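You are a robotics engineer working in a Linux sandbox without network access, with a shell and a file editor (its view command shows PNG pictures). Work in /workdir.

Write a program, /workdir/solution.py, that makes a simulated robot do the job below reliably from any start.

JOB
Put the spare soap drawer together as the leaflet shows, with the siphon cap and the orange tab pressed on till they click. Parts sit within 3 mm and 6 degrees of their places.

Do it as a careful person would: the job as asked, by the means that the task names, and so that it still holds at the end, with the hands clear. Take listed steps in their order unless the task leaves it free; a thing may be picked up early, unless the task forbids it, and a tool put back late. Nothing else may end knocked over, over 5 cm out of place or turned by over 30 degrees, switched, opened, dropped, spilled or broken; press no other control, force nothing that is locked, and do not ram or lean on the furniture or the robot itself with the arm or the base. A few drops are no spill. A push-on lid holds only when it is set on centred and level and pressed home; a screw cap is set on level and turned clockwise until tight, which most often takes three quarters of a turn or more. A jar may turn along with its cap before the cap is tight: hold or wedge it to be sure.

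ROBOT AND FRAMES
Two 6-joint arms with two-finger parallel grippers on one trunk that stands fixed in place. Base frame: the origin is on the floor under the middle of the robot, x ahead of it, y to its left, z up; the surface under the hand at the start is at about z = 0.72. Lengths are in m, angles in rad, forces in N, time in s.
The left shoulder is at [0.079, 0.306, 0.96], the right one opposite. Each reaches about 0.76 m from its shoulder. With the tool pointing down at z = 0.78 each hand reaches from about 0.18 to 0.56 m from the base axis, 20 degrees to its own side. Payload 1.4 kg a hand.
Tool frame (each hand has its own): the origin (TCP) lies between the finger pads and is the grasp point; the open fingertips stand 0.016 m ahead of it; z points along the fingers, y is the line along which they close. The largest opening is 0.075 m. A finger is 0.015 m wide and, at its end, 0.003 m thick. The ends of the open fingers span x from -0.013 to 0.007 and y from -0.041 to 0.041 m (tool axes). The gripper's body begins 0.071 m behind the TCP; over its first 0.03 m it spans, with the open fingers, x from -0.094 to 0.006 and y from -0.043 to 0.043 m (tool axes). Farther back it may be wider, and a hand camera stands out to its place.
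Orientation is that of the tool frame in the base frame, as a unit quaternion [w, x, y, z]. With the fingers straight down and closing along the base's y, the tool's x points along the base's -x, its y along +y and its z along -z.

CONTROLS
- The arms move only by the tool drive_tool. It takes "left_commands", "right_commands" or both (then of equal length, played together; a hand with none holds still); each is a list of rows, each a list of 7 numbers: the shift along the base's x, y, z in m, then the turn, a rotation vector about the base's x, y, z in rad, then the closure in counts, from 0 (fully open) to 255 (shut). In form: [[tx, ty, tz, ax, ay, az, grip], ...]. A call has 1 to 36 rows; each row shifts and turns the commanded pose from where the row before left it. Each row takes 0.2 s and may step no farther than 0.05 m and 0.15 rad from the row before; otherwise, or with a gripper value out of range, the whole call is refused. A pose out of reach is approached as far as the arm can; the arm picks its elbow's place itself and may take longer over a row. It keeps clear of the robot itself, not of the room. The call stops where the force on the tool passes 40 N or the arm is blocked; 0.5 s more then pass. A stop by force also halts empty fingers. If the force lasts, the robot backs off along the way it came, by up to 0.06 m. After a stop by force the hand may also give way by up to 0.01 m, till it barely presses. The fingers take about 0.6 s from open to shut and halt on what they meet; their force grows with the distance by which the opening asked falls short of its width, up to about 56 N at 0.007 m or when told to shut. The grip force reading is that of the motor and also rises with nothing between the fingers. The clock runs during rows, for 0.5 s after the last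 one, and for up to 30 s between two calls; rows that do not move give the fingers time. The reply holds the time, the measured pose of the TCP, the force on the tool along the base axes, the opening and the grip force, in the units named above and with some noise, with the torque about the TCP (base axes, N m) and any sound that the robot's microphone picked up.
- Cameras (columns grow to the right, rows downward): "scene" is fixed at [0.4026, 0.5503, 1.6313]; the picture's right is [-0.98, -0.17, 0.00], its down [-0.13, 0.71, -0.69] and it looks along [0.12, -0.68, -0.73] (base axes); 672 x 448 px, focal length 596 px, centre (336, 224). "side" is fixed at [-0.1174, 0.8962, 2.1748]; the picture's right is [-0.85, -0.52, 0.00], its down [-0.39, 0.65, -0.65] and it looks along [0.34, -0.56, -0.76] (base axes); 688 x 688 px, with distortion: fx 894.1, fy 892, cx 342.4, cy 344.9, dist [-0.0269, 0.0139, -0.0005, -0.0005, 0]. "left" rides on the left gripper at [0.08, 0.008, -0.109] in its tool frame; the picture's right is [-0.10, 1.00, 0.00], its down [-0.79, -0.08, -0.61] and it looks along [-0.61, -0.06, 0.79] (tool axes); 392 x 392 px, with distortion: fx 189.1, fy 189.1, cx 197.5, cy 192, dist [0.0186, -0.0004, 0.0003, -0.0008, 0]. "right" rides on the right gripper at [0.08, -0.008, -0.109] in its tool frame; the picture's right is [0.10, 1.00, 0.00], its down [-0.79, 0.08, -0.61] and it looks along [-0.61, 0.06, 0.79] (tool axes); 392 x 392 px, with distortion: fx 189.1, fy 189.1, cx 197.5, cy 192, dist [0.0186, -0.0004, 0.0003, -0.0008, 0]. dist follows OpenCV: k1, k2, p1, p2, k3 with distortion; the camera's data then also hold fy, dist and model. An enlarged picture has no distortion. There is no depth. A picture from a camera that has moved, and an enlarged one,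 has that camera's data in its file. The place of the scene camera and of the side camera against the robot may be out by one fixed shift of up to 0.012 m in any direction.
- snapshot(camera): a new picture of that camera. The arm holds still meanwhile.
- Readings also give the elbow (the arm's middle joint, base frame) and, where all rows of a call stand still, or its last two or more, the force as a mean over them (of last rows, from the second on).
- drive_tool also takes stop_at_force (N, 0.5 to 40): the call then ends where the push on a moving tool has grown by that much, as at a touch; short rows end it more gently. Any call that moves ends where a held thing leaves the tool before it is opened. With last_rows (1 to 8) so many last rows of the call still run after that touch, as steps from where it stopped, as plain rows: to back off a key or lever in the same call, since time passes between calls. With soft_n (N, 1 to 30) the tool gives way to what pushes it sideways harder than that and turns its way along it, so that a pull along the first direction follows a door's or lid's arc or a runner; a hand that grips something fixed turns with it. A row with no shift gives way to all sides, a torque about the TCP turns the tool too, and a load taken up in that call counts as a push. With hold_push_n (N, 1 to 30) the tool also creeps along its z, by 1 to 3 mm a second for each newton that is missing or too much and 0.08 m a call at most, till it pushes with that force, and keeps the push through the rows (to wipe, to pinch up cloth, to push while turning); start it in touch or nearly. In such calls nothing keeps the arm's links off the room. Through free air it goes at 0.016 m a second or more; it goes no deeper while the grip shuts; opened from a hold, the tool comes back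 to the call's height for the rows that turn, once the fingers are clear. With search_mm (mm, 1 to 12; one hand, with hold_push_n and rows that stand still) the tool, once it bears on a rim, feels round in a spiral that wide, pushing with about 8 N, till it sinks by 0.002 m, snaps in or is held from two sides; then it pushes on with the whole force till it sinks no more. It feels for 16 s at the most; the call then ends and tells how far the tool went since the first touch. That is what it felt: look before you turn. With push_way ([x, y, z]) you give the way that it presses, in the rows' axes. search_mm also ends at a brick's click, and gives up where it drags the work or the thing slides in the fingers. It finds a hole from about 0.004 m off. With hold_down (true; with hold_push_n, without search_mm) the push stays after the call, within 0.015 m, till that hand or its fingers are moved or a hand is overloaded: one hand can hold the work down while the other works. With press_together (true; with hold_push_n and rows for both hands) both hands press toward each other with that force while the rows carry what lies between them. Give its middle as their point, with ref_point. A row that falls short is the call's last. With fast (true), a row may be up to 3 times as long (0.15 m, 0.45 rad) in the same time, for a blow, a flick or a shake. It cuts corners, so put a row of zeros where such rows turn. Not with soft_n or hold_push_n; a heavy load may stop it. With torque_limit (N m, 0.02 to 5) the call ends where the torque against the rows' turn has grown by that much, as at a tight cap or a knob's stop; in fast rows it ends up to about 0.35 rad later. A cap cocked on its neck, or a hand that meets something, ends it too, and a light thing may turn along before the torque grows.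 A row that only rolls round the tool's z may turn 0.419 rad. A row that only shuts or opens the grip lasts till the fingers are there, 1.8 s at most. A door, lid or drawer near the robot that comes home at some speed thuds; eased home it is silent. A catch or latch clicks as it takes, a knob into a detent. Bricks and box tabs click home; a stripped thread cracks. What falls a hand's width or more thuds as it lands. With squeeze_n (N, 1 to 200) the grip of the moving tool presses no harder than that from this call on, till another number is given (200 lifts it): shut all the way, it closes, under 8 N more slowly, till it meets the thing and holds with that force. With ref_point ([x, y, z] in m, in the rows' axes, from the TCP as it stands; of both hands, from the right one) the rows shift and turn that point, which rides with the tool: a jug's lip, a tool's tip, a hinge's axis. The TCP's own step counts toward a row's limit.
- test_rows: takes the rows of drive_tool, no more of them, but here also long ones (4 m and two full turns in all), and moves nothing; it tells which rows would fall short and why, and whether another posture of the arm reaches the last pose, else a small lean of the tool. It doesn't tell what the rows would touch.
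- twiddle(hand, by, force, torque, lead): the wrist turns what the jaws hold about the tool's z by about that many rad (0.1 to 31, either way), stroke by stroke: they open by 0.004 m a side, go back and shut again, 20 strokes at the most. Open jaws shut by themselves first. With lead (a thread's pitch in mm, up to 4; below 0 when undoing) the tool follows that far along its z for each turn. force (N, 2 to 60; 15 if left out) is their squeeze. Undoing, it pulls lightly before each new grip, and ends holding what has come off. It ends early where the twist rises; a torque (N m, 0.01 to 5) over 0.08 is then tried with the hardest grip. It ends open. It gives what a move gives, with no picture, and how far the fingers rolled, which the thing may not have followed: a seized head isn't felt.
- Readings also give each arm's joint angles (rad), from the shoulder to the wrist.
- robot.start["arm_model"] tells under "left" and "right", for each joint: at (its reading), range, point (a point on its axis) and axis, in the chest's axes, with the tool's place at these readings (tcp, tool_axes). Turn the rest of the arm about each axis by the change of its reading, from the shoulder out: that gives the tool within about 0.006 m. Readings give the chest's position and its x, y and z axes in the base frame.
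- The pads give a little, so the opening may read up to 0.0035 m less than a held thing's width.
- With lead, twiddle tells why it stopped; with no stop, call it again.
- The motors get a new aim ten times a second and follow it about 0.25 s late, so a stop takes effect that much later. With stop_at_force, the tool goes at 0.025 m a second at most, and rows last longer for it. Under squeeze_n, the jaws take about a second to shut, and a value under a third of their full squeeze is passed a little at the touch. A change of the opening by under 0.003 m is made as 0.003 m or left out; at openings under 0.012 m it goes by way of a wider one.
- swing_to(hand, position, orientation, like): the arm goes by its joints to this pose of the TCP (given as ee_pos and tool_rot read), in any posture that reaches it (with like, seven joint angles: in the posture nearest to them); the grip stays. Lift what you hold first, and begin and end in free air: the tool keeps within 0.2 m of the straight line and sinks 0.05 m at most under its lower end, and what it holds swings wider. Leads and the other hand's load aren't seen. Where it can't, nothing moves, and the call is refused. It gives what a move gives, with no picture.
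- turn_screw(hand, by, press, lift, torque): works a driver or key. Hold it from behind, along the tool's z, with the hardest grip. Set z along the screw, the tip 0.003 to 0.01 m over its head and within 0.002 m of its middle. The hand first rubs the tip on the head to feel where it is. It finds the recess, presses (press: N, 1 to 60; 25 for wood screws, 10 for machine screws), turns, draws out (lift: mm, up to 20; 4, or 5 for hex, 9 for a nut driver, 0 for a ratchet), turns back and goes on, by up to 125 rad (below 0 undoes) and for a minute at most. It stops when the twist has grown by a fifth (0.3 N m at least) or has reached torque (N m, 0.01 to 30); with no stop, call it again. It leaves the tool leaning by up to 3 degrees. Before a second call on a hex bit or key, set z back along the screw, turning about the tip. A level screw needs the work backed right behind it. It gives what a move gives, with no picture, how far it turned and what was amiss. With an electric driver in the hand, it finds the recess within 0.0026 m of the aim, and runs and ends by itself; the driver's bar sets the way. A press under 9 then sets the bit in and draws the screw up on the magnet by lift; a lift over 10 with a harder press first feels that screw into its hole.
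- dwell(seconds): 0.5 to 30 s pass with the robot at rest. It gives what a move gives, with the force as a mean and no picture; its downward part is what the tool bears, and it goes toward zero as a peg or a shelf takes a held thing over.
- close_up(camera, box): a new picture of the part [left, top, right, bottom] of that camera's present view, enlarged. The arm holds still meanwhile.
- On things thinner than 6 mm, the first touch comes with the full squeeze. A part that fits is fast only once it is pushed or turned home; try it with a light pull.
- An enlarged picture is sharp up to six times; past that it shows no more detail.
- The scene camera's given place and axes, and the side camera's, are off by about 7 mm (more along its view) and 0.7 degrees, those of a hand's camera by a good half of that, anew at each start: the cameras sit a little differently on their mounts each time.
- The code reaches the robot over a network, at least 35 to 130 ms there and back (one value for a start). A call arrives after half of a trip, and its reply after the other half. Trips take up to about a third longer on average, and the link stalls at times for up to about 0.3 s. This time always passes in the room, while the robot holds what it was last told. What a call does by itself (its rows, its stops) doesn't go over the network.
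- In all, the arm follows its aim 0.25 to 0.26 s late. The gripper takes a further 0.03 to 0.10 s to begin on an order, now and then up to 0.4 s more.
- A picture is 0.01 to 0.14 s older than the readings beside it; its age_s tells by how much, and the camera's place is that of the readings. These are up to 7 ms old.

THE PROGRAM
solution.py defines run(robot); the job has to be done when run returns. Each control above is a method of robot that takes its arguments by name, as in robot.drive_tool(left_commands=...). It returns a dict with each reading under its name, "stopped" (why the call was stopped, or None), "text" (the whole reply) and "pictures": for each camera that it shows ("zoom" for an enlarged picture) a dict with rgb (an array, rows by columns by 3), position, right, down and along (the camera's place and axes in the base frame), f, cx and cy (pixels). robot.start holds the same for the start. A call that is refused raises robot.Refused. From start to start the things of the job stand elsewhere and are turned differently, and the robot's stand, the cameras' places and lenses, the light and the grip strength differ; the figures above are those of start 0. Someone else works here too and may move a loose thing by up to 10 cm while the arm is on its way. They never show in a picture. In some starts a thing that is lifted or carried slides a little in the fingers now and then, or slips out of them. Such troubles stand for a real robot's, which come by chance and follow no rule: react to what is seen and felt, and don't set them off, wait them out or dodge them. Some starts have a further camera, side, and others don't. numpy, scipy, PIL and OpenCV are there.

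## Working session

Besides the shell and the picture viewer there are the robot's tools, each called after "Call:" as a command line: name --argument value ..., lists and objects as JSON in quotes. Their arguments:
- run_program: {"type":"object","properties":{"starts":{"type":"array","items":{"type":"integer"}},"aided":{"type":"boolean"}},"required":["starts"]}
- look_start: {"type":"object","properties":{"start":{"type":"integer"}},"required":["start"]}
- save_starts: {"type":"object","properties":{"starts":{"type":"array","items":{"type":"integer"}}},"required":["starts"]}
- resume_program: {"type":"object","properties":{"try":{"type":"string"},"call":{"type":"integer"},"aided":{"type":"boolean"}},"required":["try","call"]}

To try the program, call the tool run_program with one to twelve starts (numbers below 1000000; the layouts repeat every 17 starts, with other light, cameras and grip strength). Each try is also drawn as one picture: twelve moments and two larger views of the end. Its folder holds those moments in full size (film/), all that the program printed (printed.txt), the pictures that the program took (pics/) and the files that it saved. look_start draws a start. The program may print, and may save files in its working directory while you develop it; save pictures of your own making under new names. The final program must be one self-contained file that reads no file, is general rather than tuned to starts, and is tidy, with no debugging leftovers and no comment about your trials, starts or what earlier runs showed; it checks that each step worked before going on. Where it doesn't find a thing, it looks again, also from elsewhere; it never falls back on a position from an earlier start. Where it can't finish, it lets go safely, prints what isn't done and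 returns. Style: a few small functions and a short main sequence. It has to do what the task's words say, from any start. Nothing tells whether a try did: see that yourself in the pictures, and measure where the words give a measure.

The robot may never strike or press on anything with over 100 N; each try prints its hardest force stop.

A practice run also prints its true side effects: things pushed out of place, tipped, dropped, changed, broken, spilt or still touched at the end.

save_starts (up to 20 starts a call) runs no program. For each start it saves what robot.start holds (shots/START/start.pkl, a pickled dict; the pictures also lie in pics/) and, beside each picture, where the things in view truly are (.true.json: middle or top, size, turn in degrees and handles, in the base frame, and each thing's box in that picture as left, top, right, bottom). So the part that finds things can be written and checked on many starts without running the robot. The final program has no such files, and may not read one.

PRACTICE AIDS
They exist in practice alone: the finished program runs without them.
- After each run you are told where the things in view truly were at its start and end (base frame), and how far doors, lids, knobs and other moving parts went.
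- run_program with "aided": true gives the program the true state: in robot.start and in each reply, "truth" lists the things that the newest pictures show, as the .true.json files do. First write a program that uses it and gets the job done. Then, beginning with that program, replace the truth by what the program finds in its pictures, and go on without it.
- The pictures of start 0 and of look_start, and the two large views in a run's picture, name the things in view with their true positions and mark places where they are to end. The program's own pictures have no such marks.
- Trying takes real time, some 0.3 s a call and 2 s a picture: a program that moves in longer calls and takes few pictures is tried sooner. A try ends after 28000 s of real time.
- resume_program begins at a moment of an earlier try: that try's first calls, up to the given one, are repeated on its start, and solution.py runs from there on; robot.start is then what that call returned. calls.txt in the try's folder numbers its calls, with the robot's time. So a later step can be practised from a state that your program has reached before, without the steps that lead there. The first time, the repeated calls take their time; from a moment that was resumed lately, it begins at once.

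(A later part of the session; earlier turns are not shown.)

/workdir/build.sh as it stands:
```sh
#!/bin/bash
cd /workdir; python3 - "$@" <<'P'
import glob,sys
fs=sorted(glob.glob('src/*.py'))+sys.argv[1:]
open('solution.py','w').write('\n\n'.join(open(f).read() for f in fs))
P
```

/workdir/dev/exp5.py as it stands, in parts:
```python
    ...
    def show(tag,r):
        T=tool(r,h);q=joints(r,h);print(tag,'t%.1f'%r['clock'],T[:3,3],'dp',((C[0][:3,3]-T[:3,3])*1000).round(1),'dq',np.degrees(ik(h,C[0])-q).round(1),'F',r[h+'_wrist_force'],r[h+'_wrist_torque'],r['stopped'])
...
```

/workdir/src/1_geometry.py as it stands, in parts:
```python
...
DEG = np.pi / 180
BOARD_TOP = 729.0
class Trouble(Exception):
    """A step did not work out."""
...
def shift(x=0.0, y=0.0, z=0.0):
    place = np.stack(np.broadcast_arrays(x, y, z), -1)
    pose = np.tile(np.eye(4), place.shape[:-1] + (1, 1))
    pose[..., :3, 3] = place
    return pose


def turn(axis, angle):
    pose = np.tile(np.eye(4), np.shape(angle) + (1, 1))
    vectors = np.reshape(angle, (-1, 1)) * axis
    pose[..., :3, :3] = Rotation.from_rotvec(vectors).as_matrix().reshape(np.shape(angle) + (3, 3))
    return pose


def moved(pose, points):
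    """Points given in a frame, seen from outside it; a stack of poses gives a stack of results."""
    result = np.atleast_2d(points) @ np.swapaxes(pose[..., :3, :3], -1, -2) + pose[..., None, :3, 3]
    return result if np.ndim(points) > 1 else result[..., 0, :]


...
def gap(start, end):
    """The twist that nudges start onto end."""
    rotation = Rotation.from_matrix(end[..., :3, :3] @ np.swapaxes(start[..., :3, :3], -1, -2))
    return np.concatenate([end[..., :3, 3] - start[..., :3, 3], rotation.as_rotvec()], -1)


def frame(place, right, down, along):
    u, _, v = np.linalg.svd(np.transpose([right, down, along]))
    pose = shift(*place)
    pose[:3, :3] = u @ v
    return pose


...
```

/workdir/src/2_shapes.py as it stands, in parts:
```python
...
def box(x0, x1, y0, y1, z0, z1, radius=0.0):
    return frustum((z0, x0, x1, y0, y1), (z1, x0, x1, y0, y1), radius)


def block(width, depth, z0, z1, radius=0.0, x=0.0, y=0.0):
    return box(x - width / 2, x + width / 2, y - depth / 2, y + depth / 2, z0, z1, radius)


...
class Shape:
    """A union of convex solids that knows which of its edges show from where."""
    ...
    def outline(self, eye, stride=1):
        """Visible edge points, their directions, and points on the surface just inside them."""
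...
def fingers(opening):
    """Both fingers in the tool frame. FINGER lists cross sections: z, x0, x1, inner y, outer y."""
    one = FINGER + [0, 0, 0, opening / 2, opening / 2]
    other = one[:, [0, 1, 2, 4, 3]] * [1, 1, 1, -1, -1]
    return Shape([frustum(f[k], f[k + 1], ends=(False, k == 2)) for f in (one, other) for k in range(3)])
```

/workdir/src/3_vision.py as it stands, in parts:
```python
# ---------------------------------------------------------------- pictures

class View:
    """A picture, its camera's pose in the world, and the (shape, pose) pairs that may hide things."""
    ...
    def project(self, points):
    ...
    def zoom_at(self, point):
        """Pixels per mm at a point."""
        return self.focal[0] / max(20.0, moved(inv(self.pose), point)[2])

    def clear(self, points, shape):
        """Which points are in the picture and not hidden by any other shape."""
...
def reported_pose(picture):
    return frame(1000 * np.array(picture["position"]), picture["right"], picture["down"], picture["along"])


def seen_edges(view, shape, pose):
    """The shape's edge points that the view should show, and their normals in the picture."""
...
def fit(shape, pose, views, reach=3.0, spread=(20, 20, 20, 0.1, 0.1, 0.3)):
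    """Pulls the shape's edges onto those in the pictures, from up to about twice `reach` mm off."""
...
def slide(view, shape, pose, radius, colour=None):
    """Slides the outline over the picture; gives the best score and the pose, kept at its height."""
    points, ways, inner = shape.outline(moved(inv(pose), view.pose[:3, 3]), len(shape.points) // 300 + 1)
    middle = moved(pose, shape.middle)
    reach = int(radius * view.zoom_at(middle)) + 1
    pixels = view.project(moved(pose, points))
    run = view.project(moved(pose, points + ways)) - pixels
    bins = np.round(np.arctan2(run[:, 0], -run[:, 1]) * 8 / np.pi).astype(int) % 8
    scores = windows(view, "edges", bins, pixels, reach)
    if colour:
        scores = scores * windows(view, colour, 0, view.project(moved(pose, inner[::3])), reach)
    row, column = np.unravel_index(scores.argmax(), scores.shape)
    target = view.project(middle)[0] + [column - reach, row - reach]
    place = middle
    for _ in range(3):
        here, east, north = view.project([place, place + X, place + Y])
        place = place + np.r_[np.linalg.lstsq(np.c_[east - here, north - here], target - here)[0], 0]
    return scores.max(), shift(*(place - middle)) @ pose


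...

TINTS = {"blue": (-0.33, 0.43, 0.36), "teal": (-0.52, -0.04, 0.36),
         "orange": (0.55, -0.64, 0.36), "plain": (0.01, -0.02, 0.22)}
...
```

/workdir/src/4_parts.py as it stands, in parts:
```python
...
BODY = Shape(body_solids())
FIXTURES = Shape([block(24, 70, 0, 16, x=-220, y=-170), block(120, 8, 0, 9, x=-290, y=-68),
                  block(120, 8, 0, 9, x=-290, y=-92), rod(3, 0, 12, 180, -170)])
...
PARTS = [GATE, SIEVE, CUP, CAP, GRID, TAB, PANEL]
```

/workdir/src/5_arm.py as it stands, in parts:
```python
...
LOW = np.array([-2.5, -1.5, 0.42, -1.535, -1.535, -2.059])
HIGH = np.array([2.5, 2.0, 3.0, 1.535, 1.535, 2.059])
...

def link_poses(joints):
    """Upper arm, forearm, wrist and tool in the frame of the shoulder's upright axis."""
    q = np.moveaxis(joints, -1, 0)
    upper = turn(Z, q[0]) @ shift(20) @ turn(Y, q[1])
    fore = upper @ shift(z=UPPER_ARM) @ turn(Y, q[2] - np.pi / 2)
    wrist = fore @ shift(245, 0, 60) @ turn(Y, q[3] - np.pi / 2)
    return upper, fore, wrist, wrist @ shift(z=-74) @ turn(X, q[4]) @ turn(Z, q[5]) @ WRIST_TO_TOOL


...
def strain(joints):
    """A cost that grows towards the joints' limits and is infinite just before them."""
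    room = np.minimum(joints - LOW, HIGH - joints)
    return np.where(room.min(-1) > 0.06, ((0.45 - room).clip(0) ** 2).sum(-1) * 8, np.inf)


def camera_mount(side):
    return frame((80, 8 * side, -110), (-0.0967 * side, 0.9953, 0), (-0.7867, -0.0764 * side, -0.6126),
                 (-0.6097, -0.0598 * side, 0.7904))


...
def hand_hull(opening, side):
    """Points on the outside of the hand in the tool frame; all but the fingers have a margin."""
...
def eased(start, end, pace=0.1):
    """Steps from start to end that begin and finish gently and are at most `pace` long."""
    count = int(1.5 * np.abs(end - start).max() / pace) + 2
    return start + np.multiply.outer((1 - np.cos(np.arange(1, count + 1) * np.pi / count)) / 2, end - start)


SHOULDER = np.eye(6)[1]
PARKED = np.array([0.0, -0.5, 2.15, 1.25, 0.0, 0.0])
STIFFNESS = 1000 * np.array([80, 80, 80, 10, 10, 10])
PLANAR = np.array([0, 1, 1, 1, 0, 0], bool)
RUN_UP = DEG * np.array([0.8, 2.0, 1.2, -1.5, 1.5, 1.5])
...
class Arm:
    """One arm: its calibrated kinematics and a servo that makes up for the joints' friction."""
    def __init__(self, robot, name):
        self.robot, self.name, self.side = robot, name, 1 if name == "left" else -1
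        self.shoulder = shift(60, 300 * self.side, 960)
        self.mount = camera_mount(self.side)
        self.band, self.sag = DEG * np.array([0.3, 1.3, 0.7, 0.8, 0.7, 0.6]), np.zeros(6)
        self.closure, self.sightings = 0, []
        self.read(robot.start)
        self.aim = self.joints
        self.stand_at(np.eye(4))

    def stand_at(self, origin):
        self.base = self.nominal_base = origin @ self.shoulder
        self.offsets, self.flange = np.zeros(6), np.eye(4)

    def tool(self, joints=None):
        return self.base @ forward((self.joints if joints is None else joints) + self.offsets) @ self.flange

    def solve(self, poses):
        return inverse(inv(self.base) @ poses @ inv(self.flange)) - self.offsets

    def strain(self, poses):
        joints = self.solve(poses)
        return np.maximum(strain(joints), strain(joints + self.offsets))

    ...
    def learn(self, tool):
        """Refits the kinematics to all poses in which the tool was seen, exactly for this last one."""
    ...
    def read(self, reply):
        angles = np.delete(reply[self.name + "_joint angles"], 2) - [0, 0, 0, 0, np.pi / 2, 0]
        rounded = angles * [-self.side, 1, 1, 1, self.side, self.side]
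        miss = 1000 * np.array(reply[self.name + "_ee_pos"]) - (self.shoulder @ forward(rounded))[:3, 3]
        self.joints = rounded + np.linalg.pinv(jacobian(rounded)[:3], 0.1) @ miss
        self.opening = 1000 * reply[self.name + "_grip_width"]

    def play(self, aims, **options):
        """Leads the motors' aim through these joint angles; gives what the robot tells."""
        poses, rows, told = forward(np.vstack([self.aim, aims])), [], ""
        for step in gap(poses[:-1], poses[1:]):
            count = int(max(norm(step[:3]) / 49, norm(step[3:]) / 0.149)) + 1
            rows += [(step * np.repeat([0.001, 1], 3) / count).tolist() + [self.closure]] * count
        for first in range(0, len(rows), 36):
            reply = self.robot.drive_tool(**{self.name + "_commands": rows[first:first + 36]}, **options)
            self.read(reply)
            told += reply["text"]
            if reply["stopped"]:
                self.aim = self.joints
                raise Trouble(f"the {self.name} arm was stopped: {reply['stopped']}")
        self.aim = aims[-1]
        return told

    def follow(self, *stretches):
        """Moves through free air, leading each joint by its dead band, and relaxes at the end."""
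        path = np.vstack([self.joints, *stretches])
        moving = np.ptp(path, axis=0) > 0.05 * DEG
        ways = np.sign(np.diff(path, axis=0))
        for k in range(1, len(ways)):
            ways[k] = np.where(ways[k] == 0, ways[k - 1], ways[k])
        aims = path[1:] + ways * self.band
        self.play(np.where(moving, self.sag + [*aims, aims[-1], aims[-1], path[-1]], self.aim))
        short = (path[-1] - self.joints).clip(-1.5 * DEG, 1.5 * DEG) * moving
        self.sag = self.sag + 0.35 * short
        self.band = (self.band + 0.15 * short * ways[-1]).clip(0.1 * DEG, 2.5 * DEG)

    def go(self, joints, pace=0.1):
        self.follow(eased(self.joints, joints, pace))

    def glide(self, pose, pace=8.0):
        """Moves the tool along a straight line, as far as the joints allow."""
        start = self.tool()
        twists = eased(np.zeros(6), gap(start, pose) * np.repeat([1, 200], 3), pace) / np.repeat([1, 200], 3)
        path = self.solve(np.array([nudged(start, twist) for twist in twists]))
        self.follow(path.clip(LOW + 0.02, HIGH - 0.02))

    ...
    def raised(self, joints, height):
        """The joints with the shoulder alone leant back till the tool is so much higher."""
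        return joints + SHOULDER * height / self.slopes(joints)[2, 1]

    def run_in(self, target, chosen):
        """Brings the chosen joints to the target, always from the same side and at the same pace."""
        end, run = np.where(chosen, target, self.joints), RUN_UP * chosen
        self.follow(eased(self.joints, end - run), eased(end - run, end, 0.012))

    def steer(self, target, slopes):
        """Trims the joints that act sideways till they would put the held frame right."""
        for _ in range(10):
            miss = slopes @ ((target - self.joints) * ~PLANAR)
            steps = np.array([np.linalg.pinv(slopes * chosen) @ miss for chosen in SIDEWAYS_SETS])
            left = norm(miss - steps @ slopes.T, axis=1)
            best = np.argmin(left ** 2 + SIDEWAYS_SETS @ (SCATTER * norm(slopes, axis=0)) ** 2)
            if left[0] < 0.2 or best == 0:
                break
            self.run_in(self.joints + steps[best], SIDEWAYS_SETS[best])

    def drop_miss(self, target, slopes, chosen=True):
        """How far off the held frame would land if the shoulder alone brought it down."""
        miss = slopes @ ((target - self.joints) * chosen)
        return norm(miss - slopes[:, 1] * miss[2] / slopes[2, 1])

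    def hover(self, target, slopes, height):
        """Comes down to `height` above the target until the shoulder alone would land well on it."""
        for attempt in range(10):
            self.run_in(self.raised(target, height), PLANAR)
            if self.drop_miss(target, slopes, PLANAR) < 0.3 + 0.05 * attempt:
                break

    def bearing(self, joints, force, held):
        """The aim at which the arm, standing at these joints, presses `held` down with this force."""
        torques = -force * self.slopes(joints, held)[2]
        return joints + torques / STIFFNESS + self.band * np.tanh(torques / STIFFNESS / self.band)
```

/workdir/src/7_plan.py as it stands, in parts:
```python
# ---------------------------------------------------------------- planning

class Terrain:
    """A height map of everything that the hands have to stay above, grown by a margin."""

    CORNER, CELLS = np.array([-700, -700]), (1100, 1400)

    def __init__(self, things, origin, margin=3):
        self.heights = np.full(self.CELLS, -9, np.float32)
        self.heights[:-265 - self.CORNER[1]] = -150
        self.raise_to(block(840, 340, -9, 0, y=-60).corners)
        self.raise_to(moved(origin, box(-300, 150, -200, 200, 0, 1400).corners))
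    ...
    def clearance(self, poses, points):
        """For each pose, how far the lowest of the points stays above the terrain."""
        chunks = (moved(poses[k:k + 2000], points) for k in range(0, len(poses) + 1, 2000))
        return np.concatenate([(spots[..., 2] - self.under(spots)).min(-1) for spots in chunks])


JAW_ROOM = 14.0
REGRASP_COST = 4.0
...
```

```bash
cd /workdir && python3 - <<'P'
s=open('src/5_arm.py').read()
s=s.replace('''        self.band, self.sag = DEG * np.array([0.3, 1.3, 0.7, 0.8, 0.7, 0.6]), np.zeros(6)
        self.closure, self.sightings = 0, []
''','''        self.band, self.sag = DEAD_BAND, np.zeros(6)
        self.closure, self.sightings = 0, []
        self.part = self.held = None
''')
s=s.replace('''PLANAR = ''','''DEAD_BAND = DEG * np.array([0.3, 1.3, 0.7, 0.8, 0.7, 0.6])
SAG_GAIN, BAND_GAIN = np.array([[0, 0.35, 0.35, 0.35, 0.2, 0.2], [0.4, 0.1, 0.1, 0.1, 0.25, 0.25]])
PLANAR = ''',1)
s=s.replace('''        self.sag = self.sag + 0.35 * short
        self.band = (self.band + 0.15 * short * ways[-1]).clip(0.1 * DEG, 2.5 * DEG)
''','''        self.sag = (self.sag + SAG_GAIN * short).clip(-3 * DEG, 3 * DEG)
        self.band = (self.band + BAND_GAIN * short * ways[-1]).clip(0.4 * DEAD_BAND, 2 * DEAD_BAND)
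''')
s=s.replace('''    def solve(self, poses):''','''    def camera(self):
        return self.tool() @ self.mount

    def links(self):
        upper, fore = self.base @ np.array(link_poses(self.joints + self.offsets)[:2])
        return [(UPPER_LINK, upper), (FORE_LINK, fore), (HAND, self.tool()),
                (fingers(round(self.opening)), self.tool())]

    def hull(self):
        """Points on the outside of the hand and of what it holds, in the tool frame."""
        load = [moved(self.held, self.part.shape.points[::4])] if self.part else []
        return np.vstack([hand_hull(round(self.opening), self.side)] + load)

    def solve(self, poses):''')
s=s.replace('''

def link_poses(''','''
UPPER_LINK, FORE_LINK = Shape([block(64, 76, -90, 300)]), Shape([box(-25, 285, -40, 40, 15, 95)])
HAND = Shape([box(-95, 7, -44, 44, -101, -55), block(66, 66, -250, -101, x=-44)])


def link_poses(''',1)
a=s.index('    def hover(');b=s.index('    def bearing(')
s=s[:a]+'''    def line_up(self, target, slopes, height, tolerance):
        """Comes down to `height` above the target until the shoulder alone would land well on it."""
        for attempt in range(10):
            allowed = tolerance * (1 + attempt / 6)
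            if norm(slopes @ ((target - self.joints) * ~PLANAR)) > 0.8 * allowed:
                self.sink_to(self.tool(target)[2, 3] + height + 15, 8)
                self.steer(target, slopes, 0.6 * allowed)
            self.run_in(self.raised(target, height), PLANAR)
            if self.drop_miss(target, slopes) < allowed:
                break

    def sink_to(self, height, tolerance):
        """Brings the tool to a height by the shoulder alone."""
        for _ in range(4):
            short = height - self.tool()[2, 3]
            if abs(short) > tolerance:
                self.go(self.raised(self.joints, short), 0.01)

'''+s[b:]
s=s.replace('def steer(self, target, slopes):','def steer(self, target, slopes, tolerance):').replace('left[0] < 0.2 or','left[0] < tolerance or')
s=s.replace('def drop_miss(self, target, slopes, chosen=True):','def drop_miss(self, target, slopes):').replace('miss = slopes @ ((target - self.joints) * chosen)','miss = slopes @ (target - self.joints)')
open('src/5_arm.py','w').write(s)

s=open('src/3_vision.py').read()
s=s.replace('''TINTS = {''','''def evidence(found):
    return found.count * (found.score - 0.45)


def spun(shape, pose, angle):
    """The pose turned about the upright through the shape's middle."""
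    centre = shift(*moved(pose, shape.middle))
    return centre @ turn(Z, angle) @ inv(centre) @ pose


def search(shape, guesses, views, radius, spread, colour=None):
    """Slides each guess over the first view, fits the most promising to all views and gives the best."""
    first = views[0]
    scale = min(1.0, 0.9 / first.zoom_at(moved(guesses[0], shape.middle)))
    coarse = View(first.picture, first.pose, first.screens, scale)
    trials = sorted((slide(coarse, shape, guess, radius, colour) for guess in guesses), key=lambda t: -t[0])
    return max((fit(shape, pose, views, 2.5, spread) for _, pose in trials[:3]), key=evidence)


TINTS = {''')
s=s.replace('''    middle = moved(pose, shape.middle)
    reach = int(''','''    middle = moved(pose, shape.middle)
    reach = int(''')
open('src/3_vision.py','w').write(s)
P
cat > src/6_world.py <<'P'
# ---------------------------------------------------------------- the work place

class Terrain:
    """A height map of everything that the hands have to stay above, grown by a margin."""

    CORNER, CELLS = np.array([-700, -750]), (1100, 1400)

    def __init__(self, things, origin, margin=3):
        self.heights = np.full(self.CELLS, -9, np.float32)
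        self.heights[:-265 - self.CORNER[1]] = -150
        self.raise_to(block(840, 340, -9, 0, y=-60).corners)
        for step in range(8):
            self.raise_to(box(-330, 330, 135 + 10 * step, 400, 0, 34 * (step + 1)).corners)
        self.raise_to(box(550, 700, -750, 400, 0, 900).corners)
        for own in box(-300, 150, -450, 450, 0, 860), box(-300, 90, -110, 110, 0, 1600):
            self.raise_to(moved(origin, own.corners))
        for shape, pose in things:
            for solid in shape.solids:
                self.raise_to(moved(pose, solid.corners))
        disc = cv2.getStructuringElement(cv2.MORPH_ELLIPSE if margin < 6 else cv2.MORPH_RECT, (2 * margin + 1,) * 2)
        self.heights = cv2.dilate(self.heights, disc)

    def raise_to(self, corners):
        cells = np.round(corners[:, :2] - self.CORNER).astype(np.int32)
        low, high = cells.min(0).clip(0), cells.max(0).clip(0) + 1
        patch = self.heights[low[1]:high[1], low[0]:high[0]]
        if patch.size:
            mask = cv2.fillConvexPoly(np.zeros(patch.shape, np.uint8), cv2.convexHull(cells - low), 1) > 0
            patch[mask] = np.maximum(patch[mask], corners[:, 2].max())

    def under(self, points):
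        cells = (points[..., :2] - self.CORNER + 0.5).astype(int).clip(0, np.array(self.CELLS[::-1]) - 1)
        return self.heights[cells[..., 1], cells[..., 0]]

    def clearance(self, poses, points):
        """For each pose, how far the lowest of the points stays above the terrain."""
        chunks = (moved(poses[k:k + 2000], points) for k in range(0, len(poses) + 1, 2000))
        return np.concatenate([(spots[..., 2] - self.under(spots)).min(-1) for spots in chunks])


class Cell:
    """The robot with its cameras, and where it believes everything to be."""

    def __init__(self, robot):
        self.robot, self.rng = robot, np.random.default_rng(0)
        self.arms = [Arm(robot, name) for name in ("left", "right")]
        self.cameras = {name: reported_pose(picture) for name, picture in robot.start["pictures"].items()
                        if name in ("scene", "side")}
        self.origin, self.poses = np.eye(4), {}

    def things(self, without=None):
        parts = [(part.shape, pose) for part, pose in self.poses.items() if part is not without]
        return [(BODY, np.eye(4)), (FIXTURES, np.eye(4))] + parts

    def terrain(self, without=None, margin=3):
        return Terrain(self.things(without), self.origin, margin)

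    def goal(self, part):
        return self.poses[part.base] @ part.place if part.base else part.place

    def camera_pose(self, camera):
        return self.cameras[camera] if camera in self.cameras else self.arms[camera == "right"].camera()

    def view(self, camera, picture):
        loads = [(arm.part.shape, arm.tool() @ arm.held) for arm in self.arms if arm.part]
        links = [link for arm in self.arms for link in arm.links()]
        return View(picture, self.camera_pose(camera), self.things() + loads + links)

    def shoot(self, camera, focus=None):
        """A new picture, enlarged round the points in `focus` if there are any."""
        if focus is None:
            return self.robot.snapshot(camera=camera)["pictures"][camera]
        whole = View(self.robot.start["pictures"][camera], self.camera_pose(camera))
        pixels = whole.project(focus)
        half = whole.size / 2 * (np.ptp(pixels, axis=0) / whole.size).max().clip(1 / 6, 1)
        middle = ((pixels.min(0) + pixels.max(0)) / 2).clip(half, whole.size - half)
        corners = np.r_[middle - half, middle + half].round().astype(int).tolist()
        return self.robot.close_up(camera=camera, box=corners)["pictures"]["zoom"]

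    def look(self, camera, focus=None):
        return self.view(camera, self.shoot(camera, focus))

    def sees(self, camera, shape, pose):
        """The share of the shape that nothing known hides from the camera."""
        view = self.view(camera, self.robot.start["pictures"][camera])
        return view.clear(moved(pose, shape.outline(moved(inv(pose), view.pose[:3, 3]), 5)[0]), shape).mean()

    def travel(self, arm, pose):
        """Takes the tool straight up, over everything, and straight down to the pose."""
        for other in self.arms:
            if other is not arm and abs(other.joints - PARKED).max() > 0.2 and arm.side * other.side < 0:
                self.park(other)
        self.cross(arm, pose)

    def park(self, arm):
        self.cross(arm, arm.tool(PARKED))

    def cross(self, arm, pose):
        terrain, hull = self.terrain(margin=20), arm.hull()
        start, end = (lifted(arm, terrain, hull, tool) for tool in (arm.tool(), pose))
        if start[2, 3] > arm.tool()[2, 3] + 5:
            arm.glide(start, 12)
        path = eased(arm.joints, arm.solve(end).clip(LOW, HIGH))
        leans = np.arange(0, 0.6, 0.03)
        room = terrain.clearance(arm.tool(path[:, None] - np.outer(leans, SHOULDER)).reshape(-1, 4, 4), hull)
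        needed = leans[room.reshape(len(path), -1).clip(None, 30).argmax(1)]
        arch = (needed - 0.03 * abs(np.subtract.outer(*[np.arange(len(path))] * 2))).max(1)
        high = path - np.outer(arch, SHOULDER)
        arm.follow(eased(arm.joints, high[0]), high, eased(high[-1], path[-1], 0.04))
        if end[2, 3] > pose[2, 3] + 1:
            arm.glide(pose, 12)


def lifted(arm, terrain, hull, tool):
    """The pose raised till the hull is above the terrain, as far as the arm can do that."""
    steps = shift(z=np.arange(0, 130, 5.0)) @ tool
    steps = steps[:max(1, np.cumprod(np.isfinite(arm.strain(steps))).sum())]
    return steps[terrain.clearance(steps, hull).clip(None, 12).argmax()]


def surround(shape, pose, margin):
    """Corners of a box round the shape, with a margin."""
    low, high = shape.corners.min(0) - margin, shape.corners.max(0) + margin
    return moved(pose, box(*np.c_[low, high].ravel()).corners)


# ---------------------------------------------------------------- getting one's bearings

FREE = (20, 20, 20, 0.1, 0.1, 0.3)


def find_body(cell):
    """Makes the drawer body the world frame and ties the fixed cameras to it."""
    found = None
    for camera in cell.cameras:
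        view = View(cell.shoot(camera), cell.cameras[camera])
        spots = [found] if found is not None else [shift(x, y, BOARD_TOP) @ turn(Z, -90 * DEG)
                                                   for x in (520, 680) for y in (-240, -80, 80, 240)]
        guesses = [spot @ turn(Z, angle) for spot in spots for angle in np.arange(-32, 33, 4) * DEG]
        rough = search(BODY, guesses, [view], 100, FREE)
        close = View(cell.shoot(camera, surround(BODY, rough.pose, 15)), cell.cameras[camera])
        seen = fit(BODY, rough.pose, [close], 2, FREE)
        if seen.score > 0.55:
            found = seen.pose if found is None else found
        cell.cameras[camera] = inv(seen.pose) @ cell.cameras[camera] if seen.score > 0.55 else None
    if found is None:
        raise Trouble("the drawer body is not to be seen")
    cell.cameras = {camera: pose for camera, pose in cell.cameras.items() if pose is not None}
    cell.origin = inv(shift(*found[:2, 3], BOARD_TOP) @ turn(Z, np.arctan2(found[1, 0], found[0, 0])))
    for arm in cell.arms:
        arm.stand_at(cell.origin)


def viewpoints(cell, arm, point, distances, steepest=90):
    """Tool poses from which the hand camera has the point in its free upper half, and their costs."""
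    heading, lean, roll, distance = cell.rng.uniform(
        [-np.pi, (90 - steepest) * DEG, -np.pi, distances[0]], [np.pi, 62 * DEG, np.pi, distances[1]], (12000, 4)).T
    sights = shift(*point) @ turn(Z, heading) @ turn(X, np.pi - lean) @ turn(Z, roll) @ shift(z=-distance)
    tools = sights @ turn(X, -22 * DEG) @ inv(arm.mount)
    costs = arm.strain(tools)
    good = np.flatnonzero(costs < 0.6)
    good = good[cell.terrain(margin=30).clearance(tools[good], arm.hull()) > 45]
    return tools[good], sights[good, :3, 2], costs[good]


def calibrate_mount(cell, arm, picture):
    """Finds how the camera sits on the hand from where its fingers show."""
    shape, view = fingers(round(arm.opening)), View(picture, arm.mount)
    guesses = [shift(z=z) for z in (-6, 0, 6)]
    seen = search(shape, guesses, [view], 12, (5, 5, 5, 0.01, 0.01, 0.01))
    if seen.score > 0.5:
        arm.mount = inv(seen.pose) @ arm.mount


def take_bearings(cell, arm, pictures, radius=0):
    """Corrects the arm's kinematics by how the drawer body lies in pictures from its hand."""
    views = [cell.view(arm.name, picture) for picture in pictures]
    seen = fit(BODY, np.eye(4), views, 3, (6, 6, 6, 0.03, 0.03, 0.03))
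    if seen.score < 0.6 and radius:
        guesses = [shift(z=z) @ turn(Z, angle * DEG) for z in (0, -20, 20) for angle in range(-8, 9, 2)]
        seen = max(seen, search(BODY, guesses, views, radius, FREE), key=evidence)
    if seen.score > 0.5 and seen.count > 120:
        arm.learn(inv(seen.pose) @ arm.tool())
    return seen.score > 0.5 and seen.count > 120


def calibrate(cell, arm):
    """Looks at the drawer body from postures as unlike as possible."""
    visited = []
    for _ in range(9):
        tools, _, costs = viewpoints(cell, arm, BODY.middle, (280, 400))
        joints = arm.solve(tools)
        if visited:
            costs = costs - norm((joints[:, None] - visited) * [3, 2, 1.5, 1.5, 1.5, 0.7], axis=2).min(1)
        else:
            costs = costs + norm(joints[:, 4:], axis=1) + tools[:, 2, 2]
        visited.append(joints[costs.argmin()])
        cell.travel(arm, tools[costs.argmin()])
        pictures = [cell.shoot(arm.name)]
        if not arm.sightings:
            calibrate_mount(cell, arm, cell.shoot(arm.name, surround(fingers(75), arm.tool() @ shift(z=10), -5)))
        pictures.append(cell.shoot(arm.name, surround(BODY, np.eye(4), 25)))
        take_bearings(cell, arm, pictures, 70)
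        if len(arm.sightings) >= 5:
            return
    raise Trouble(f"the {arm.name} hand's camera does not make out the drawer body")
P
python3 - <<'P'
s=open('/workdir/src/7_plan.py').read()
s="# ---------------------------------------------------------------- planning\n\n"+s[s.index('JAW_ROOM = '):]
open('/workdir/src/7_plan.py','w').write(s)
P
cat > dev/debug.py <<'P'
import pickle as _pk, time as _tm, sys as _sys, traceback as _tb
np.set_printoptions(precision=2,suppress=True,linewidth=190)
_N=[0];_G={}
def _gam(i): return (255*(i/255.)**.7).astype(np.uint8)
def _draw(v,sh,T,text):
    im=_gam(v.picture['rgb']).copy();v=View(v.picture,v.pose,v.screens)
    for u in v.project(moved(T,seen_edges(v,sh,T)[0]))-.5: cv2.circle(im,(int(u[0]*16),int(u[1]*16)),10,(255,0,0),-1,cv2.LINE_AA,4)
    cv2.putText(im,text,(4,14),0,.45,(255,255,0),1);return im
def _name(sh): return next((p.name for p in PARTS if p.shape is sh),'body' if sh is BODY else 'fingers')
def _g(a,b): return np.round(gap(a,b)*np.repeat([1,1/DEG],3),1)
def _log(*a): print('[%d]'%_G.get('calls',0),*a)
def _wrapfit(fname):
    f=globals()[fname]
    def w(shape,pose,views,*a,**k):
        top=not _G.get('in');_G['in']=True
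        try: r=f(shape,pose,views,*a,**k)
        finally:
            if top: _G['in']=False
        if top:
            _N[0]+=1;p0=pose[0] if fname=='search' else pose;who=_sys._getframe(1).f_code.co_name
            _log('#%d'%_N[0],who,fname,_name(shape),'%.2f'%r.score,r.count,_g(p0,r.pose))
            ims=[_draw(v,shape,r.pose,'%d %s %s %.2f'%(_N[0],who,_name(shape),r.score)) for v in views]
            if ims:
                h=max(i.shape[0] for i in ims);cv2.imwrite('f%03d.jpg'%_N[0],np.hstack([np.pad(i,((0,h-i.shape[0]),(0,0),(0,0))) for i in ims])[...,::-1],[1,90])
        return r
    globals()[fname]=w
_wrapfit('fit');_wrapfit('search')
def _trace(owner,name,show=None):
    f=getattr(owner,name) if owner else globals()[name]
    def w(*a,**k):
        try: r=f(*a,**k)
        except Trouble as e: _log(name,'TROUBLE',e);raise
        _log(name,show(r,*a) if show else '');return r
    setattr(owner,name,w) if owner else globals().__setitem__(name,w)
class _Robot:
    def __init__(s,r): s.r=r;s.start=r.start;s.Refused=r.Refused
    def __getattr__(s,n):
        def call(**k):
            _G['calls']=_G.get('calls',0)+1;r=getattr(s.r,n)(**k)
            for t in r.get('truth') or []: _G.setdefault('truth',{})[t['name'].split()[-1]]=t
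            if n=='drive_tool':
                odd=[l for l in r['text'].split('\n') if not l.startswith(('clock','left_','right_','chest','left joints','right joints','stops so far'))]
                if odd: _log('TEXT',odd)
            return r
        return call
_learn=Arm.learn
def _l(s,tool):
    before=s.tool();_learn(s,tool);_log('learn',s.name,_g(before,tool),'fl',_g(np.eye(4),s.flange),'off',s.offsets/DEG)
Arm.learn=_l
_run=run
def run(robot):
    t=_tm.time()
    try: _run(_Robot(robot))
    finally: print('real %.0f s'%(_tm.time()-t))
P
cat > dev/exp10.py <<'P'
def run(robot):
    cell=Cell(robot)
    for arm in cell.arms: arm.go(PARKED)
    find_body(cell)
    for arm in cell.arms:
        calibrate(cell,arm);print('mount',gap(camera_mount(arm.side),arm.mount),'base',gap(arm.nominal_base,arm.base))
    cell.park(arm)
P
./build.sh dev/exp10.py dev/debug.py; python3 -c "import solution"
```

```text
(no output)
```

Call:
run_program --starts '[1,10]'

```text
start 1: the program ran to its end; ended at 196 s after 66 calls; force stops 0; side effects: none; picture: runs/016_start1/film.png
truly, at the start (base frame, m): liquid gate middle [0.495, 0.229, 0.759], turned 5.0 degrees; powder sieve middle [0.592, 0.152, 0.76], turned -20.0 degrees; softener cup middle [0.523, -0.101, 0.757], turned -70.0 degrees; softener grid middle [0.544, -0.372, 0.74], turned -125.0 degrees; drawer front panel middle [0.479, 0.118, 0.763], turned -69.0 degrees; siphon cap middle [0.446, -0.013, 0.733], turned 133.0 degrees; release tab middle [0.508, -0.282, 0.736], turned -140.0 degrees; door middle [-0.107, -0.692, 0.999], turned to 0.0 degrees (shut 0.0, open 100.0)
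truly, at the end (base frame, m): liquid gate middle [0.495, 0.229, 0.759], turned 5.0 degrees; powder sieve middle [0.661, 0.204, 0.76], turned -21.0 degrees; softener cup middle [0.52, -0.087, 0.757], turned -65.0 degrees; softener grid middle [0.544, -0.372, 0.74], turned -125.0 degrees; drawer front panel middle [0.503, 0.126, 0.742], turned -69.0 degrees; siphon cap middle [0.446, -0.013, 0.733], turned 132.0 degrees; release tab middle [0.508, -0.282, 0.736], turned -140.0 degrees
truly, parts that move: door turns from 0 (shut) to 100 (open) degrees: 0 at the start, 0 to 0 on the way, 0 at the end
ake_bearings fit body 0.85 2556 [-1.5  1.   3.2  0.   0.2 -0.2]
[30] learn left [ 1.7 -0.7 -2.9 -0.  -0.2  0.2] fl [-1.4  1.1  0.9  0.1  0.  -0.2] off [-0.29  0.51  0.16 -2.43  0.87  0.05]
mount [-1.1  -0.74  4.69  0.   -0.01  0.  ] base [ -4.23 -11.21   1.07   0.01  -0.    -0.  ]
[35] #15 calibrate_mount search fingers 0.49 250 [ 4.4 -4.3 11.3  0.3 -0.1  0.1]
[36] #16 take_bearings fit body 0.31 2782 [-1.  -0.3 -1.4 -0.7  0.8  1.5]
[36] #17 take_bearings search body 0.45 2782 [-16.5  19.9   5.7   1.    2.9  12.8]
[39] #18 calibrate_mount search fingers 0.58 254 [-0.3  2.3 14.1 -0.   0.3  0.5]
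[40] #19 take_bearings fit body 0.31 2782 [ 1.1 -4.5  1.7 -1.4 -0.9 -0.1]
[40] #20 take_bearings search body 0.48 2782 [-30.3  14.9  21.7   2.2   2.3  10.3]
[43] #21 calibrate_mount search fingers 0.50 247 [ 2.  -1.1  2.6  0.1  0.3  0.1]
[44] #22 take_bearings fit body 0.27 2634 [ 0.1  0.3 -0.6 -0.6 -0.5  1.1]
[44] #23 take_bearings search body 0.72 2632 [-23.9 -13.2  24.7   0.1  -1.2   9.9]
[44] learn right [ 19.8  15.4 -23.   -0.2   1.2  -1.9] fl [-0.5  0.4  0.6  0.   0.   0. ] off [-1.11  1.69  0.05 -1.4   0.64 -1.36]
[48] #24 take_bearings fit body 0.27 2782 [-1.  -0.3 -1.9 -0.6 -0.3 -0.6]
[48] #25 take_bearings search body 0.35 2600 [  9.2  62.9 -18.8   0.6  -1.7   8.6]
[51] #26 take_bearings fit body 0.28 2780 [-3.7  1.8 -3.  -0.2  0.2  0.3]
[51] #27 take_bearings search body 0.58 2780 [ 21.2  18.2 -10.4   2.9  -1.    9.7]
[51] learn right [-22.1 -13.6  14.3  -3.    0.8  -1.7] fl [ 4.5 -1.1  5.1 -0.5 -0.3  0.3] off [-1.31 -0.41  3.33 -0.81  1.95 -4.13]
[54] #28 take_bearings fit body 0.49 2592 [-1.   2.6 -2.1  0.5  0.6 -1. ]
[54] #29 take_bearings search body 0.40 2632 [  4.6  10.2 -12.2  -0.4  -1.    5.7]
[58] #30 take_bearings fit body 0.71 2688 [3.1 2.5 1.1 1.6 0.3 0.8]
[58] learn right [-5.7 -0.2  3.6 -1.6 -0.3 -0.8] fl [-0.  -1.6  9.3 -1.3  0.2  0.9] off [-1.33  0.08  2.34 -0.06  1.9  -4.56]
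[61] #31 take_bearings fit body 0.85 2556 [ 2.9 -0.9 -0.4 -0.3  0.4 -1.3]
[61] learn right [-0.1  0.1 -0.5  0.3 -0.4  1.3] fl [ 0.1 -1.3  9.1 -0.5 -0.3 -0.1] off [-1.29  0.01  2.4  -0.07  2.05 -4.54]
[65] #32 take_bearings fit body 0.52 2794 [-2.3 -1.4 -1.6  0.4  0.9 -1.1]
[65] #33 take_bearings search body 0.71 2798 [-1.   0.4 -4.5  1.4 -1.2  6.9]
[65] learn right [ 8.3  4.  10.5 -1.5  1.1  1.1] fl [-6.2  3.2 11.6 -0.1  1.2 -0.2] off [-1.39 -0.76  1.55  1.17  1.91 -3.72]
mount [-0.72 -2.34 -3.94 -0.   -0.01 -0.01] base [-8.75 -1.22  4.99 -0.01 -0.02 -0.01]
real 165 s

start 10: the program ran to its end; ended at 133 s after 46 calls; force stops 0; side effects: none; picture: runs/016_start10/film.png
truly, at the start (base frame, m): liquid gate middle [0.389, 0.216, 0.759], turned -10.0 degrees; powder sieve middle [0.367, 0.314, 0.76], turned -63.0 degrees; softener cup middle [0.453, -0.217, 0.757], turned 62.0 degrees; softener grid middle [0.277, -0.425, 0.737], turned 71.0 degrees; drawer front panel middle [0.522, 0.282, 0.763], turned 100.0 degrees; siphon cap middle [0.379, 0.109, 0.737], turned -59.0 degrees; release tab middle [0.346, -0.13, 0.736], turned 139.0 degrees; soap drawer board middle [0.461, -0.019, 0.732], turned -100.0 degrees; soap drawer body middle [0.52, -0.029, 0.758], turned -100.0 degrees
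truly, at the end (base frame, m): liquid gate middle [0.389, 0.216, 0.759], turned -10.0 degrees; powder sieve middle [0.367, 0.314, 0.76], turned -63.0 degrees; softener cup middle [0.453, -0.217, 0.757], turned 62.0 degrees; softener grid middle [0.277, -0.425, 0.737], turned 71.0 degrees; drawer front panel middle [0.519, 0.291, 0.763], turned 99.0 degrees; siphon cap middle [0.381, 0.107, 0.737], turned -34.0 degrees; release tab middle [0.346, -0.13, 0.736], turned 139.0 degrees
.3  0.3 -0.  32.1]
[6] #4 find_body fit body 0.88 1291 [ 0.1  0.3  0.3  0.2  0.1 -0. ]
[9] #5 calibrate_mount search fingers 0.67 248 [-3.7 -1.4  1.4  0.  -0.   0.1]
[10] #6 take_bearings fit body 0.81 2814 [-2.5 -6.   3.4  0.5 -1.9  1.6]
[10] learn left [ 7.8  9.5 -1.  -0.5  1.9 -1.6] fl [-0.8  0.2 -0.2 -0.   0.   0. ] off [-0.56  0.55 -0.1   0.76  0.93 -1.21]
[13] #7 take_bearings fit body 0.75 2794 [-2.9  0.8 -5.1 -1.3 -0.3  0.1]
[13] learn left [ 3.4 -4.2  2.   1.3  0.3 -0.1] fl [0.3 0.4 0.3 0.1 0.1 0.1] off [ 0.29  0.27  0.3   0.62 -0.06 -2.4 ]
[17] #8 take_bearings fit body 0.74 2794 [-0.4 -0.1 -1.1 -0.4  0.3 -0.1]
[17] learn left [ 0.1 -0.8 -0.4  0.4 -0.3  0.1] fl [ 0.  -0.2  0.  -0.1  0.1 -0.1] off [ 0.26  0.35  0.32  0.53  0.09 -2.37]
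[21] #9 take_bearings fit body 0.83 2570 [ 0.  -2.4  1.5 -0.6 -0.1  0.1]
[21] learn left [ 0.2  1.3 -1.2  0.6  0.1 -0.1] fl [ 0.1 -1.3 -0.1  0.1 -0.   0.3] off [ 0.3   0.24  0.44  0.41  0.2  -2.63]
[25] #10 take_bearings fit body 0.77 2784 [ 1.6 -1.2 -1.7 -0.1 -0.  -0.6]
[25] learn left [-0.1 -0.4  1.5  0.1  0.   0.6] fl [-0.1 -0.5 -1.1 -0.   0.4  0. ] off [ 0.33  0.24  0.46  0.39  0.25 -2.65]
mount [ 3.65  1.18  4.51 -0.    0.   -0.  ] base [15.42  9.96  1.    0.01  0.    0.  ]
[29] #11 calibrate_mount search fingers 0.82 248 [ 1.1  2.7  3.2 -0.1  0.6  0.1]
[30] #12 take_bearings fit body 0.39 2784 [-3.1  2.6 -7.9 -0.1  0.6 -0. ]
[30] #13 take_bearings search body 0.86 2784 [-15.8  -8.9   1.9  -0.    1.    7.8]
[30] learn right [11.7  8.6 -0.3  0.1 -1.   0.2] fl [-0.2 -0.3 -0.2  0.   0.  -0. ] off [-0.38  0.11  0.03  0.43 -0.58  1.02]
[34] #14 take_bearings fit body 0.86 2647 [-0.3 -0.3  0.5 -0.  -0.7 -0.6]
[34] learn right [ 3.   1.  -1.5  0.   0.7  0.6] fl [ 0.1  0.2  0.1  0.1 -0.1 -0.1] off [ 0.3   0.05 -0.01  0.48 -0.69  0.01]
[38] #15 take_bearings fit body 0.85 2728 [ 2.2  0.6 -3.2 -0.1 -0.4 -0.1]
[38] learn right [-0.9 -0.7  1.3  0.1  0.4  0.1] fl [ 0.7  0.2  0.3  0.   0.1 -0. ] off [ 0.27  0.21  0.07  0.37 -0.53 -0.  ]
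[42] #16 take_bearings fit body 0.82 2720 [ 1.3  0.3  4.2 -0.  -0.5  0.1]
[42] learn right [-0.5 -0.2 -3.7  0.   0.5 -0.1] fl [-0.9 -0.4  0.7  0.1 -0.1  0.2] off [ 0.31  0.32  0.07  0.15 -0.37 -0.3 ]
[45] #17 take_bearings fit body 0.85 2478 [-1.8 -0.1  0.2 -0.4  0.3  0.1]
[45] learn right [ 0.8 -1.2  0.2  0.4 -0.3 -0.1] fl [-0.9 -0.   0.1  0.1  0.2 -0. ] off [ 0.27  0.16  0.23  0.12 -0.39 -0.25]
mount [-0.07 -2.69  3.56  0.   -0.01 -0.  ] base [11.7  10.74  0.04  0.01 -0.01  0.  ]
real 105 s
```

```bash
cd /workdir && cat > dev/show.py <<'P'
import sys,cv2,numpy as np,glob
d=glob.glob('/workdir/runs/%s*'%sys.argv[1])[0];k=1;W=1600;ns=[]
for a in sys.argv[2:]:
    if a.startswith('k='): k=float(a[2:])
    else: ns.append(a)
ims=[cv2.imread('%s/f%03d.jpg'%(d,int(n))) if n.isdigit() else cv2.imread(glob.glob(d+'/'+n)[0]) for n in ns]
ims=[cv2.resize(i,None,fx=k,fy=k,interpolation=cv2.INTER_AREA if k<1 else cv2.INTER_CUBIC) for i in ims]
W=max(W,max(i.shape[1] for i in ims));rows=[[]]
for i in ims:
    if sum(j.shape[1] for j in rows[-1])+i.shape[1]>W: rows.append([])
    rows[-1].append(i)
R=[np.hstack([np.pad(i,((0,max(j.shape[0] for j in r)-i.shape[0]),(0,0),(0,0))) for i in r]) for r in rows];W=max(r.shape[1] for r in R)
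cv2.imwrite('/workdir/m1.png',np.vstack([np.pad(r,((0,0),(0,W-r.shape[1]),(0,0))) for r in R]))
P
python3 dev/show.py 016_start1/ 15 18 21 5 17 20 25 29; head -22 runs/016_start1/printed.txt
```

```text
[3] #1 find_body search body 0.73 1400 [162.6 266.    5.3  -0.2  -0.1  37.3]
[4] #2 find_body fit body 0.80 1400 [ 0.4 -0.3 -1.1  0.   0.  -0. ]
[5] #3 find_body search body 0.67 1398 [  0.9 -21.7   8.4  -0.8  -0.1  31.8]
[6] #4 find_body fit body 0.81 1398 [ 0.8 -0.5 -1.9  0.2  0.2  0. ]
[9] #5 calibrate_mount search fingers 0.80 247 [ 1.8  1.4  1.8 -0.1  0.3 -0.3]
[10] #6 take_bearings fit body 0.38 2826 [ 2.8  2.1 -3.2  0.1 -3.4 -1.2]
[10] #7 take_bearings search body 0.47 2773 [ -9.4 -10.3  -4.7  -0.2   2.7   9.3]
[13] #8 calibrate_mount search fingers 0.81 249 [-0.  -0.   6.1  0.   0.1 -0. ]
[14] #9 take_bearings fit body 0.35 2608 [-0.6  0.5  0.6  1.   0.2 -0.2]
[14] #10 take_bearings search body 0.69 2736 [ -0.5   6.9 -17.6  -1.8   1.6   7.6]
[14] learn left [ -1.3 -11.5   9.    1.9  -1.5   0.4] fl [ 0.  -0.5 -0.3 -0.   0.   0. ] off [-0.54 -0.54 -0.24 -1.36  1.45  0.09]
[18] #11 take_bearings fit body 0.60 2784 [-3.6  4.7 -2.6 -0.1  1.2  0.7]
[18] learn left [-1.5 -2.9 -1.5  0.1 -1.2 -0.7] fl [-0.6  0.5 -0.3 -0.1  0.4  0.1] off [-0.39  0.1  -0.12 -1.57  0.87 -0.27]
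[22] #12 take_bearings fit body 0.71 2780 [ 1.1 -0.7 -0.5  0.  -0.3 -0.5]
[22] learn left [ 1.1 -0.6  1.5 -0.   0.3  0.5] fl [-1.5  1.  -0.2  0.   0.6 -0. ] off [-0.29  0.16  0.12 -1.98  0.95 -0.1 ]
[26] #13 take_bearings fit body 0.72 2784 [-1.6 -0.1  2.7 -0.  -0.5 -0.2]
[26] learn left [ 3.5 -0.7 -1.   0.   0.5  0.2] fl [-0.1  0.6  2.5  0.   0.  -0. ] off [-0.35  0.39 -0.02 -2.04  1.06 -0.11]
[30] #14 take_bearings fit body 0.85 2556 [-1.5  1.   3.2  0.   0.2 -0.2]
[30] learn left [ 1.7 -0.7 -2.9 -0.  -0.2  0.2] fl [-1.4  1.1  0.9  0.1  0.  -0.2] off [-0.29  0.51  0.16 -2.43  0.87  0.05]
mount [-1.1  -0.74  4.69  0.   -0.01  0.  ] base [ -4.23 -11.21   1.07   0.01  -0.    -0.  ]
[35] #15 calibrate_mount search fingers 0.49 250 [ 4.4 -4.3 11.3  0.3 -0.1  0.1]
[36] #16 take_bearings fit body 0.31 2782 [-1.  -0.3 -1.4 -0.7  0.8  1.5][ WARN:0@0.012] global loadsave.cpp:275 findDecoder imread_('/workdir/runs/016_start1/f019.jpg/f015.jpg'): can't open/read file: check file path/integrity
[ WARN:0@0.012] global loadsave.cpp:275 findDecoder imread_('/workdir/runs/016_start1/f019.jpg/f018.jpg'): can't open/read file: check file path/integrity
[ WARN:0@0.012] global loadsave.cpp:275 findDecoder imread_('/workdir/runs/016_start1/f019.jpg/f021.jpg'): can't open/read file: check file path/integrity
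[ WARN:0@0.012] global loadsave.cpp:275 findDecoder imread_('/workdir/runs/016_start1/f019.jpg/f005.jpg'): can't open/read file: check file path/integrity
[ WARN:0@0.012] global loadsave.cpp:275 findDecoder imread_('/workdir/runs/016_start1/f019.jpg/f017.jpg'): can't open/read file: check file path/integrity
[ WARN:0@0.012] global loadsave.cpp:275 findDecoder imread_('/workdir/runs/016_start1/f019.jpg/f020.jpg'): can't open/read file: check file path/integrity
[ WARN:0@0.012] global loadsave.cpp:275 findDecoder imread_('/workdir/runs/016_start1/f019.jpg/f025.jpg'): can't open/read file: check file path/integrity
[ WARN:0@0.012] global loadsave.cpp:275 findDecoder imread_('/workdir/runs/016_start1/f019.jpg/f029.jpg'): can't open/read file: check file path/integrity
Traceback (most recent call last):
  File "/workdir/dev/show.py", line 7, in <module>
    ims=[cv2.resize(i,None,fx=k,fy=k,interpolation=cv2.INTER_AREA if k<1 else cv2.INTER_CUBIC) for i in ims]
         ~~~~~~~~~~^^^^^^^^^^^^^^^^^^^^^^^^^^^^^^^^^^^^^^^^^^^^^^^^^^^^^^^^^^^^^^^^^^^^^^^^^^^
cv2.error: OpenCV(4.12.0) /io/opencv/modules/imgproc/src/resize.cpp:4208: error: (-215:Assertion failed) !ssize.empty() in function 'resize'
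```

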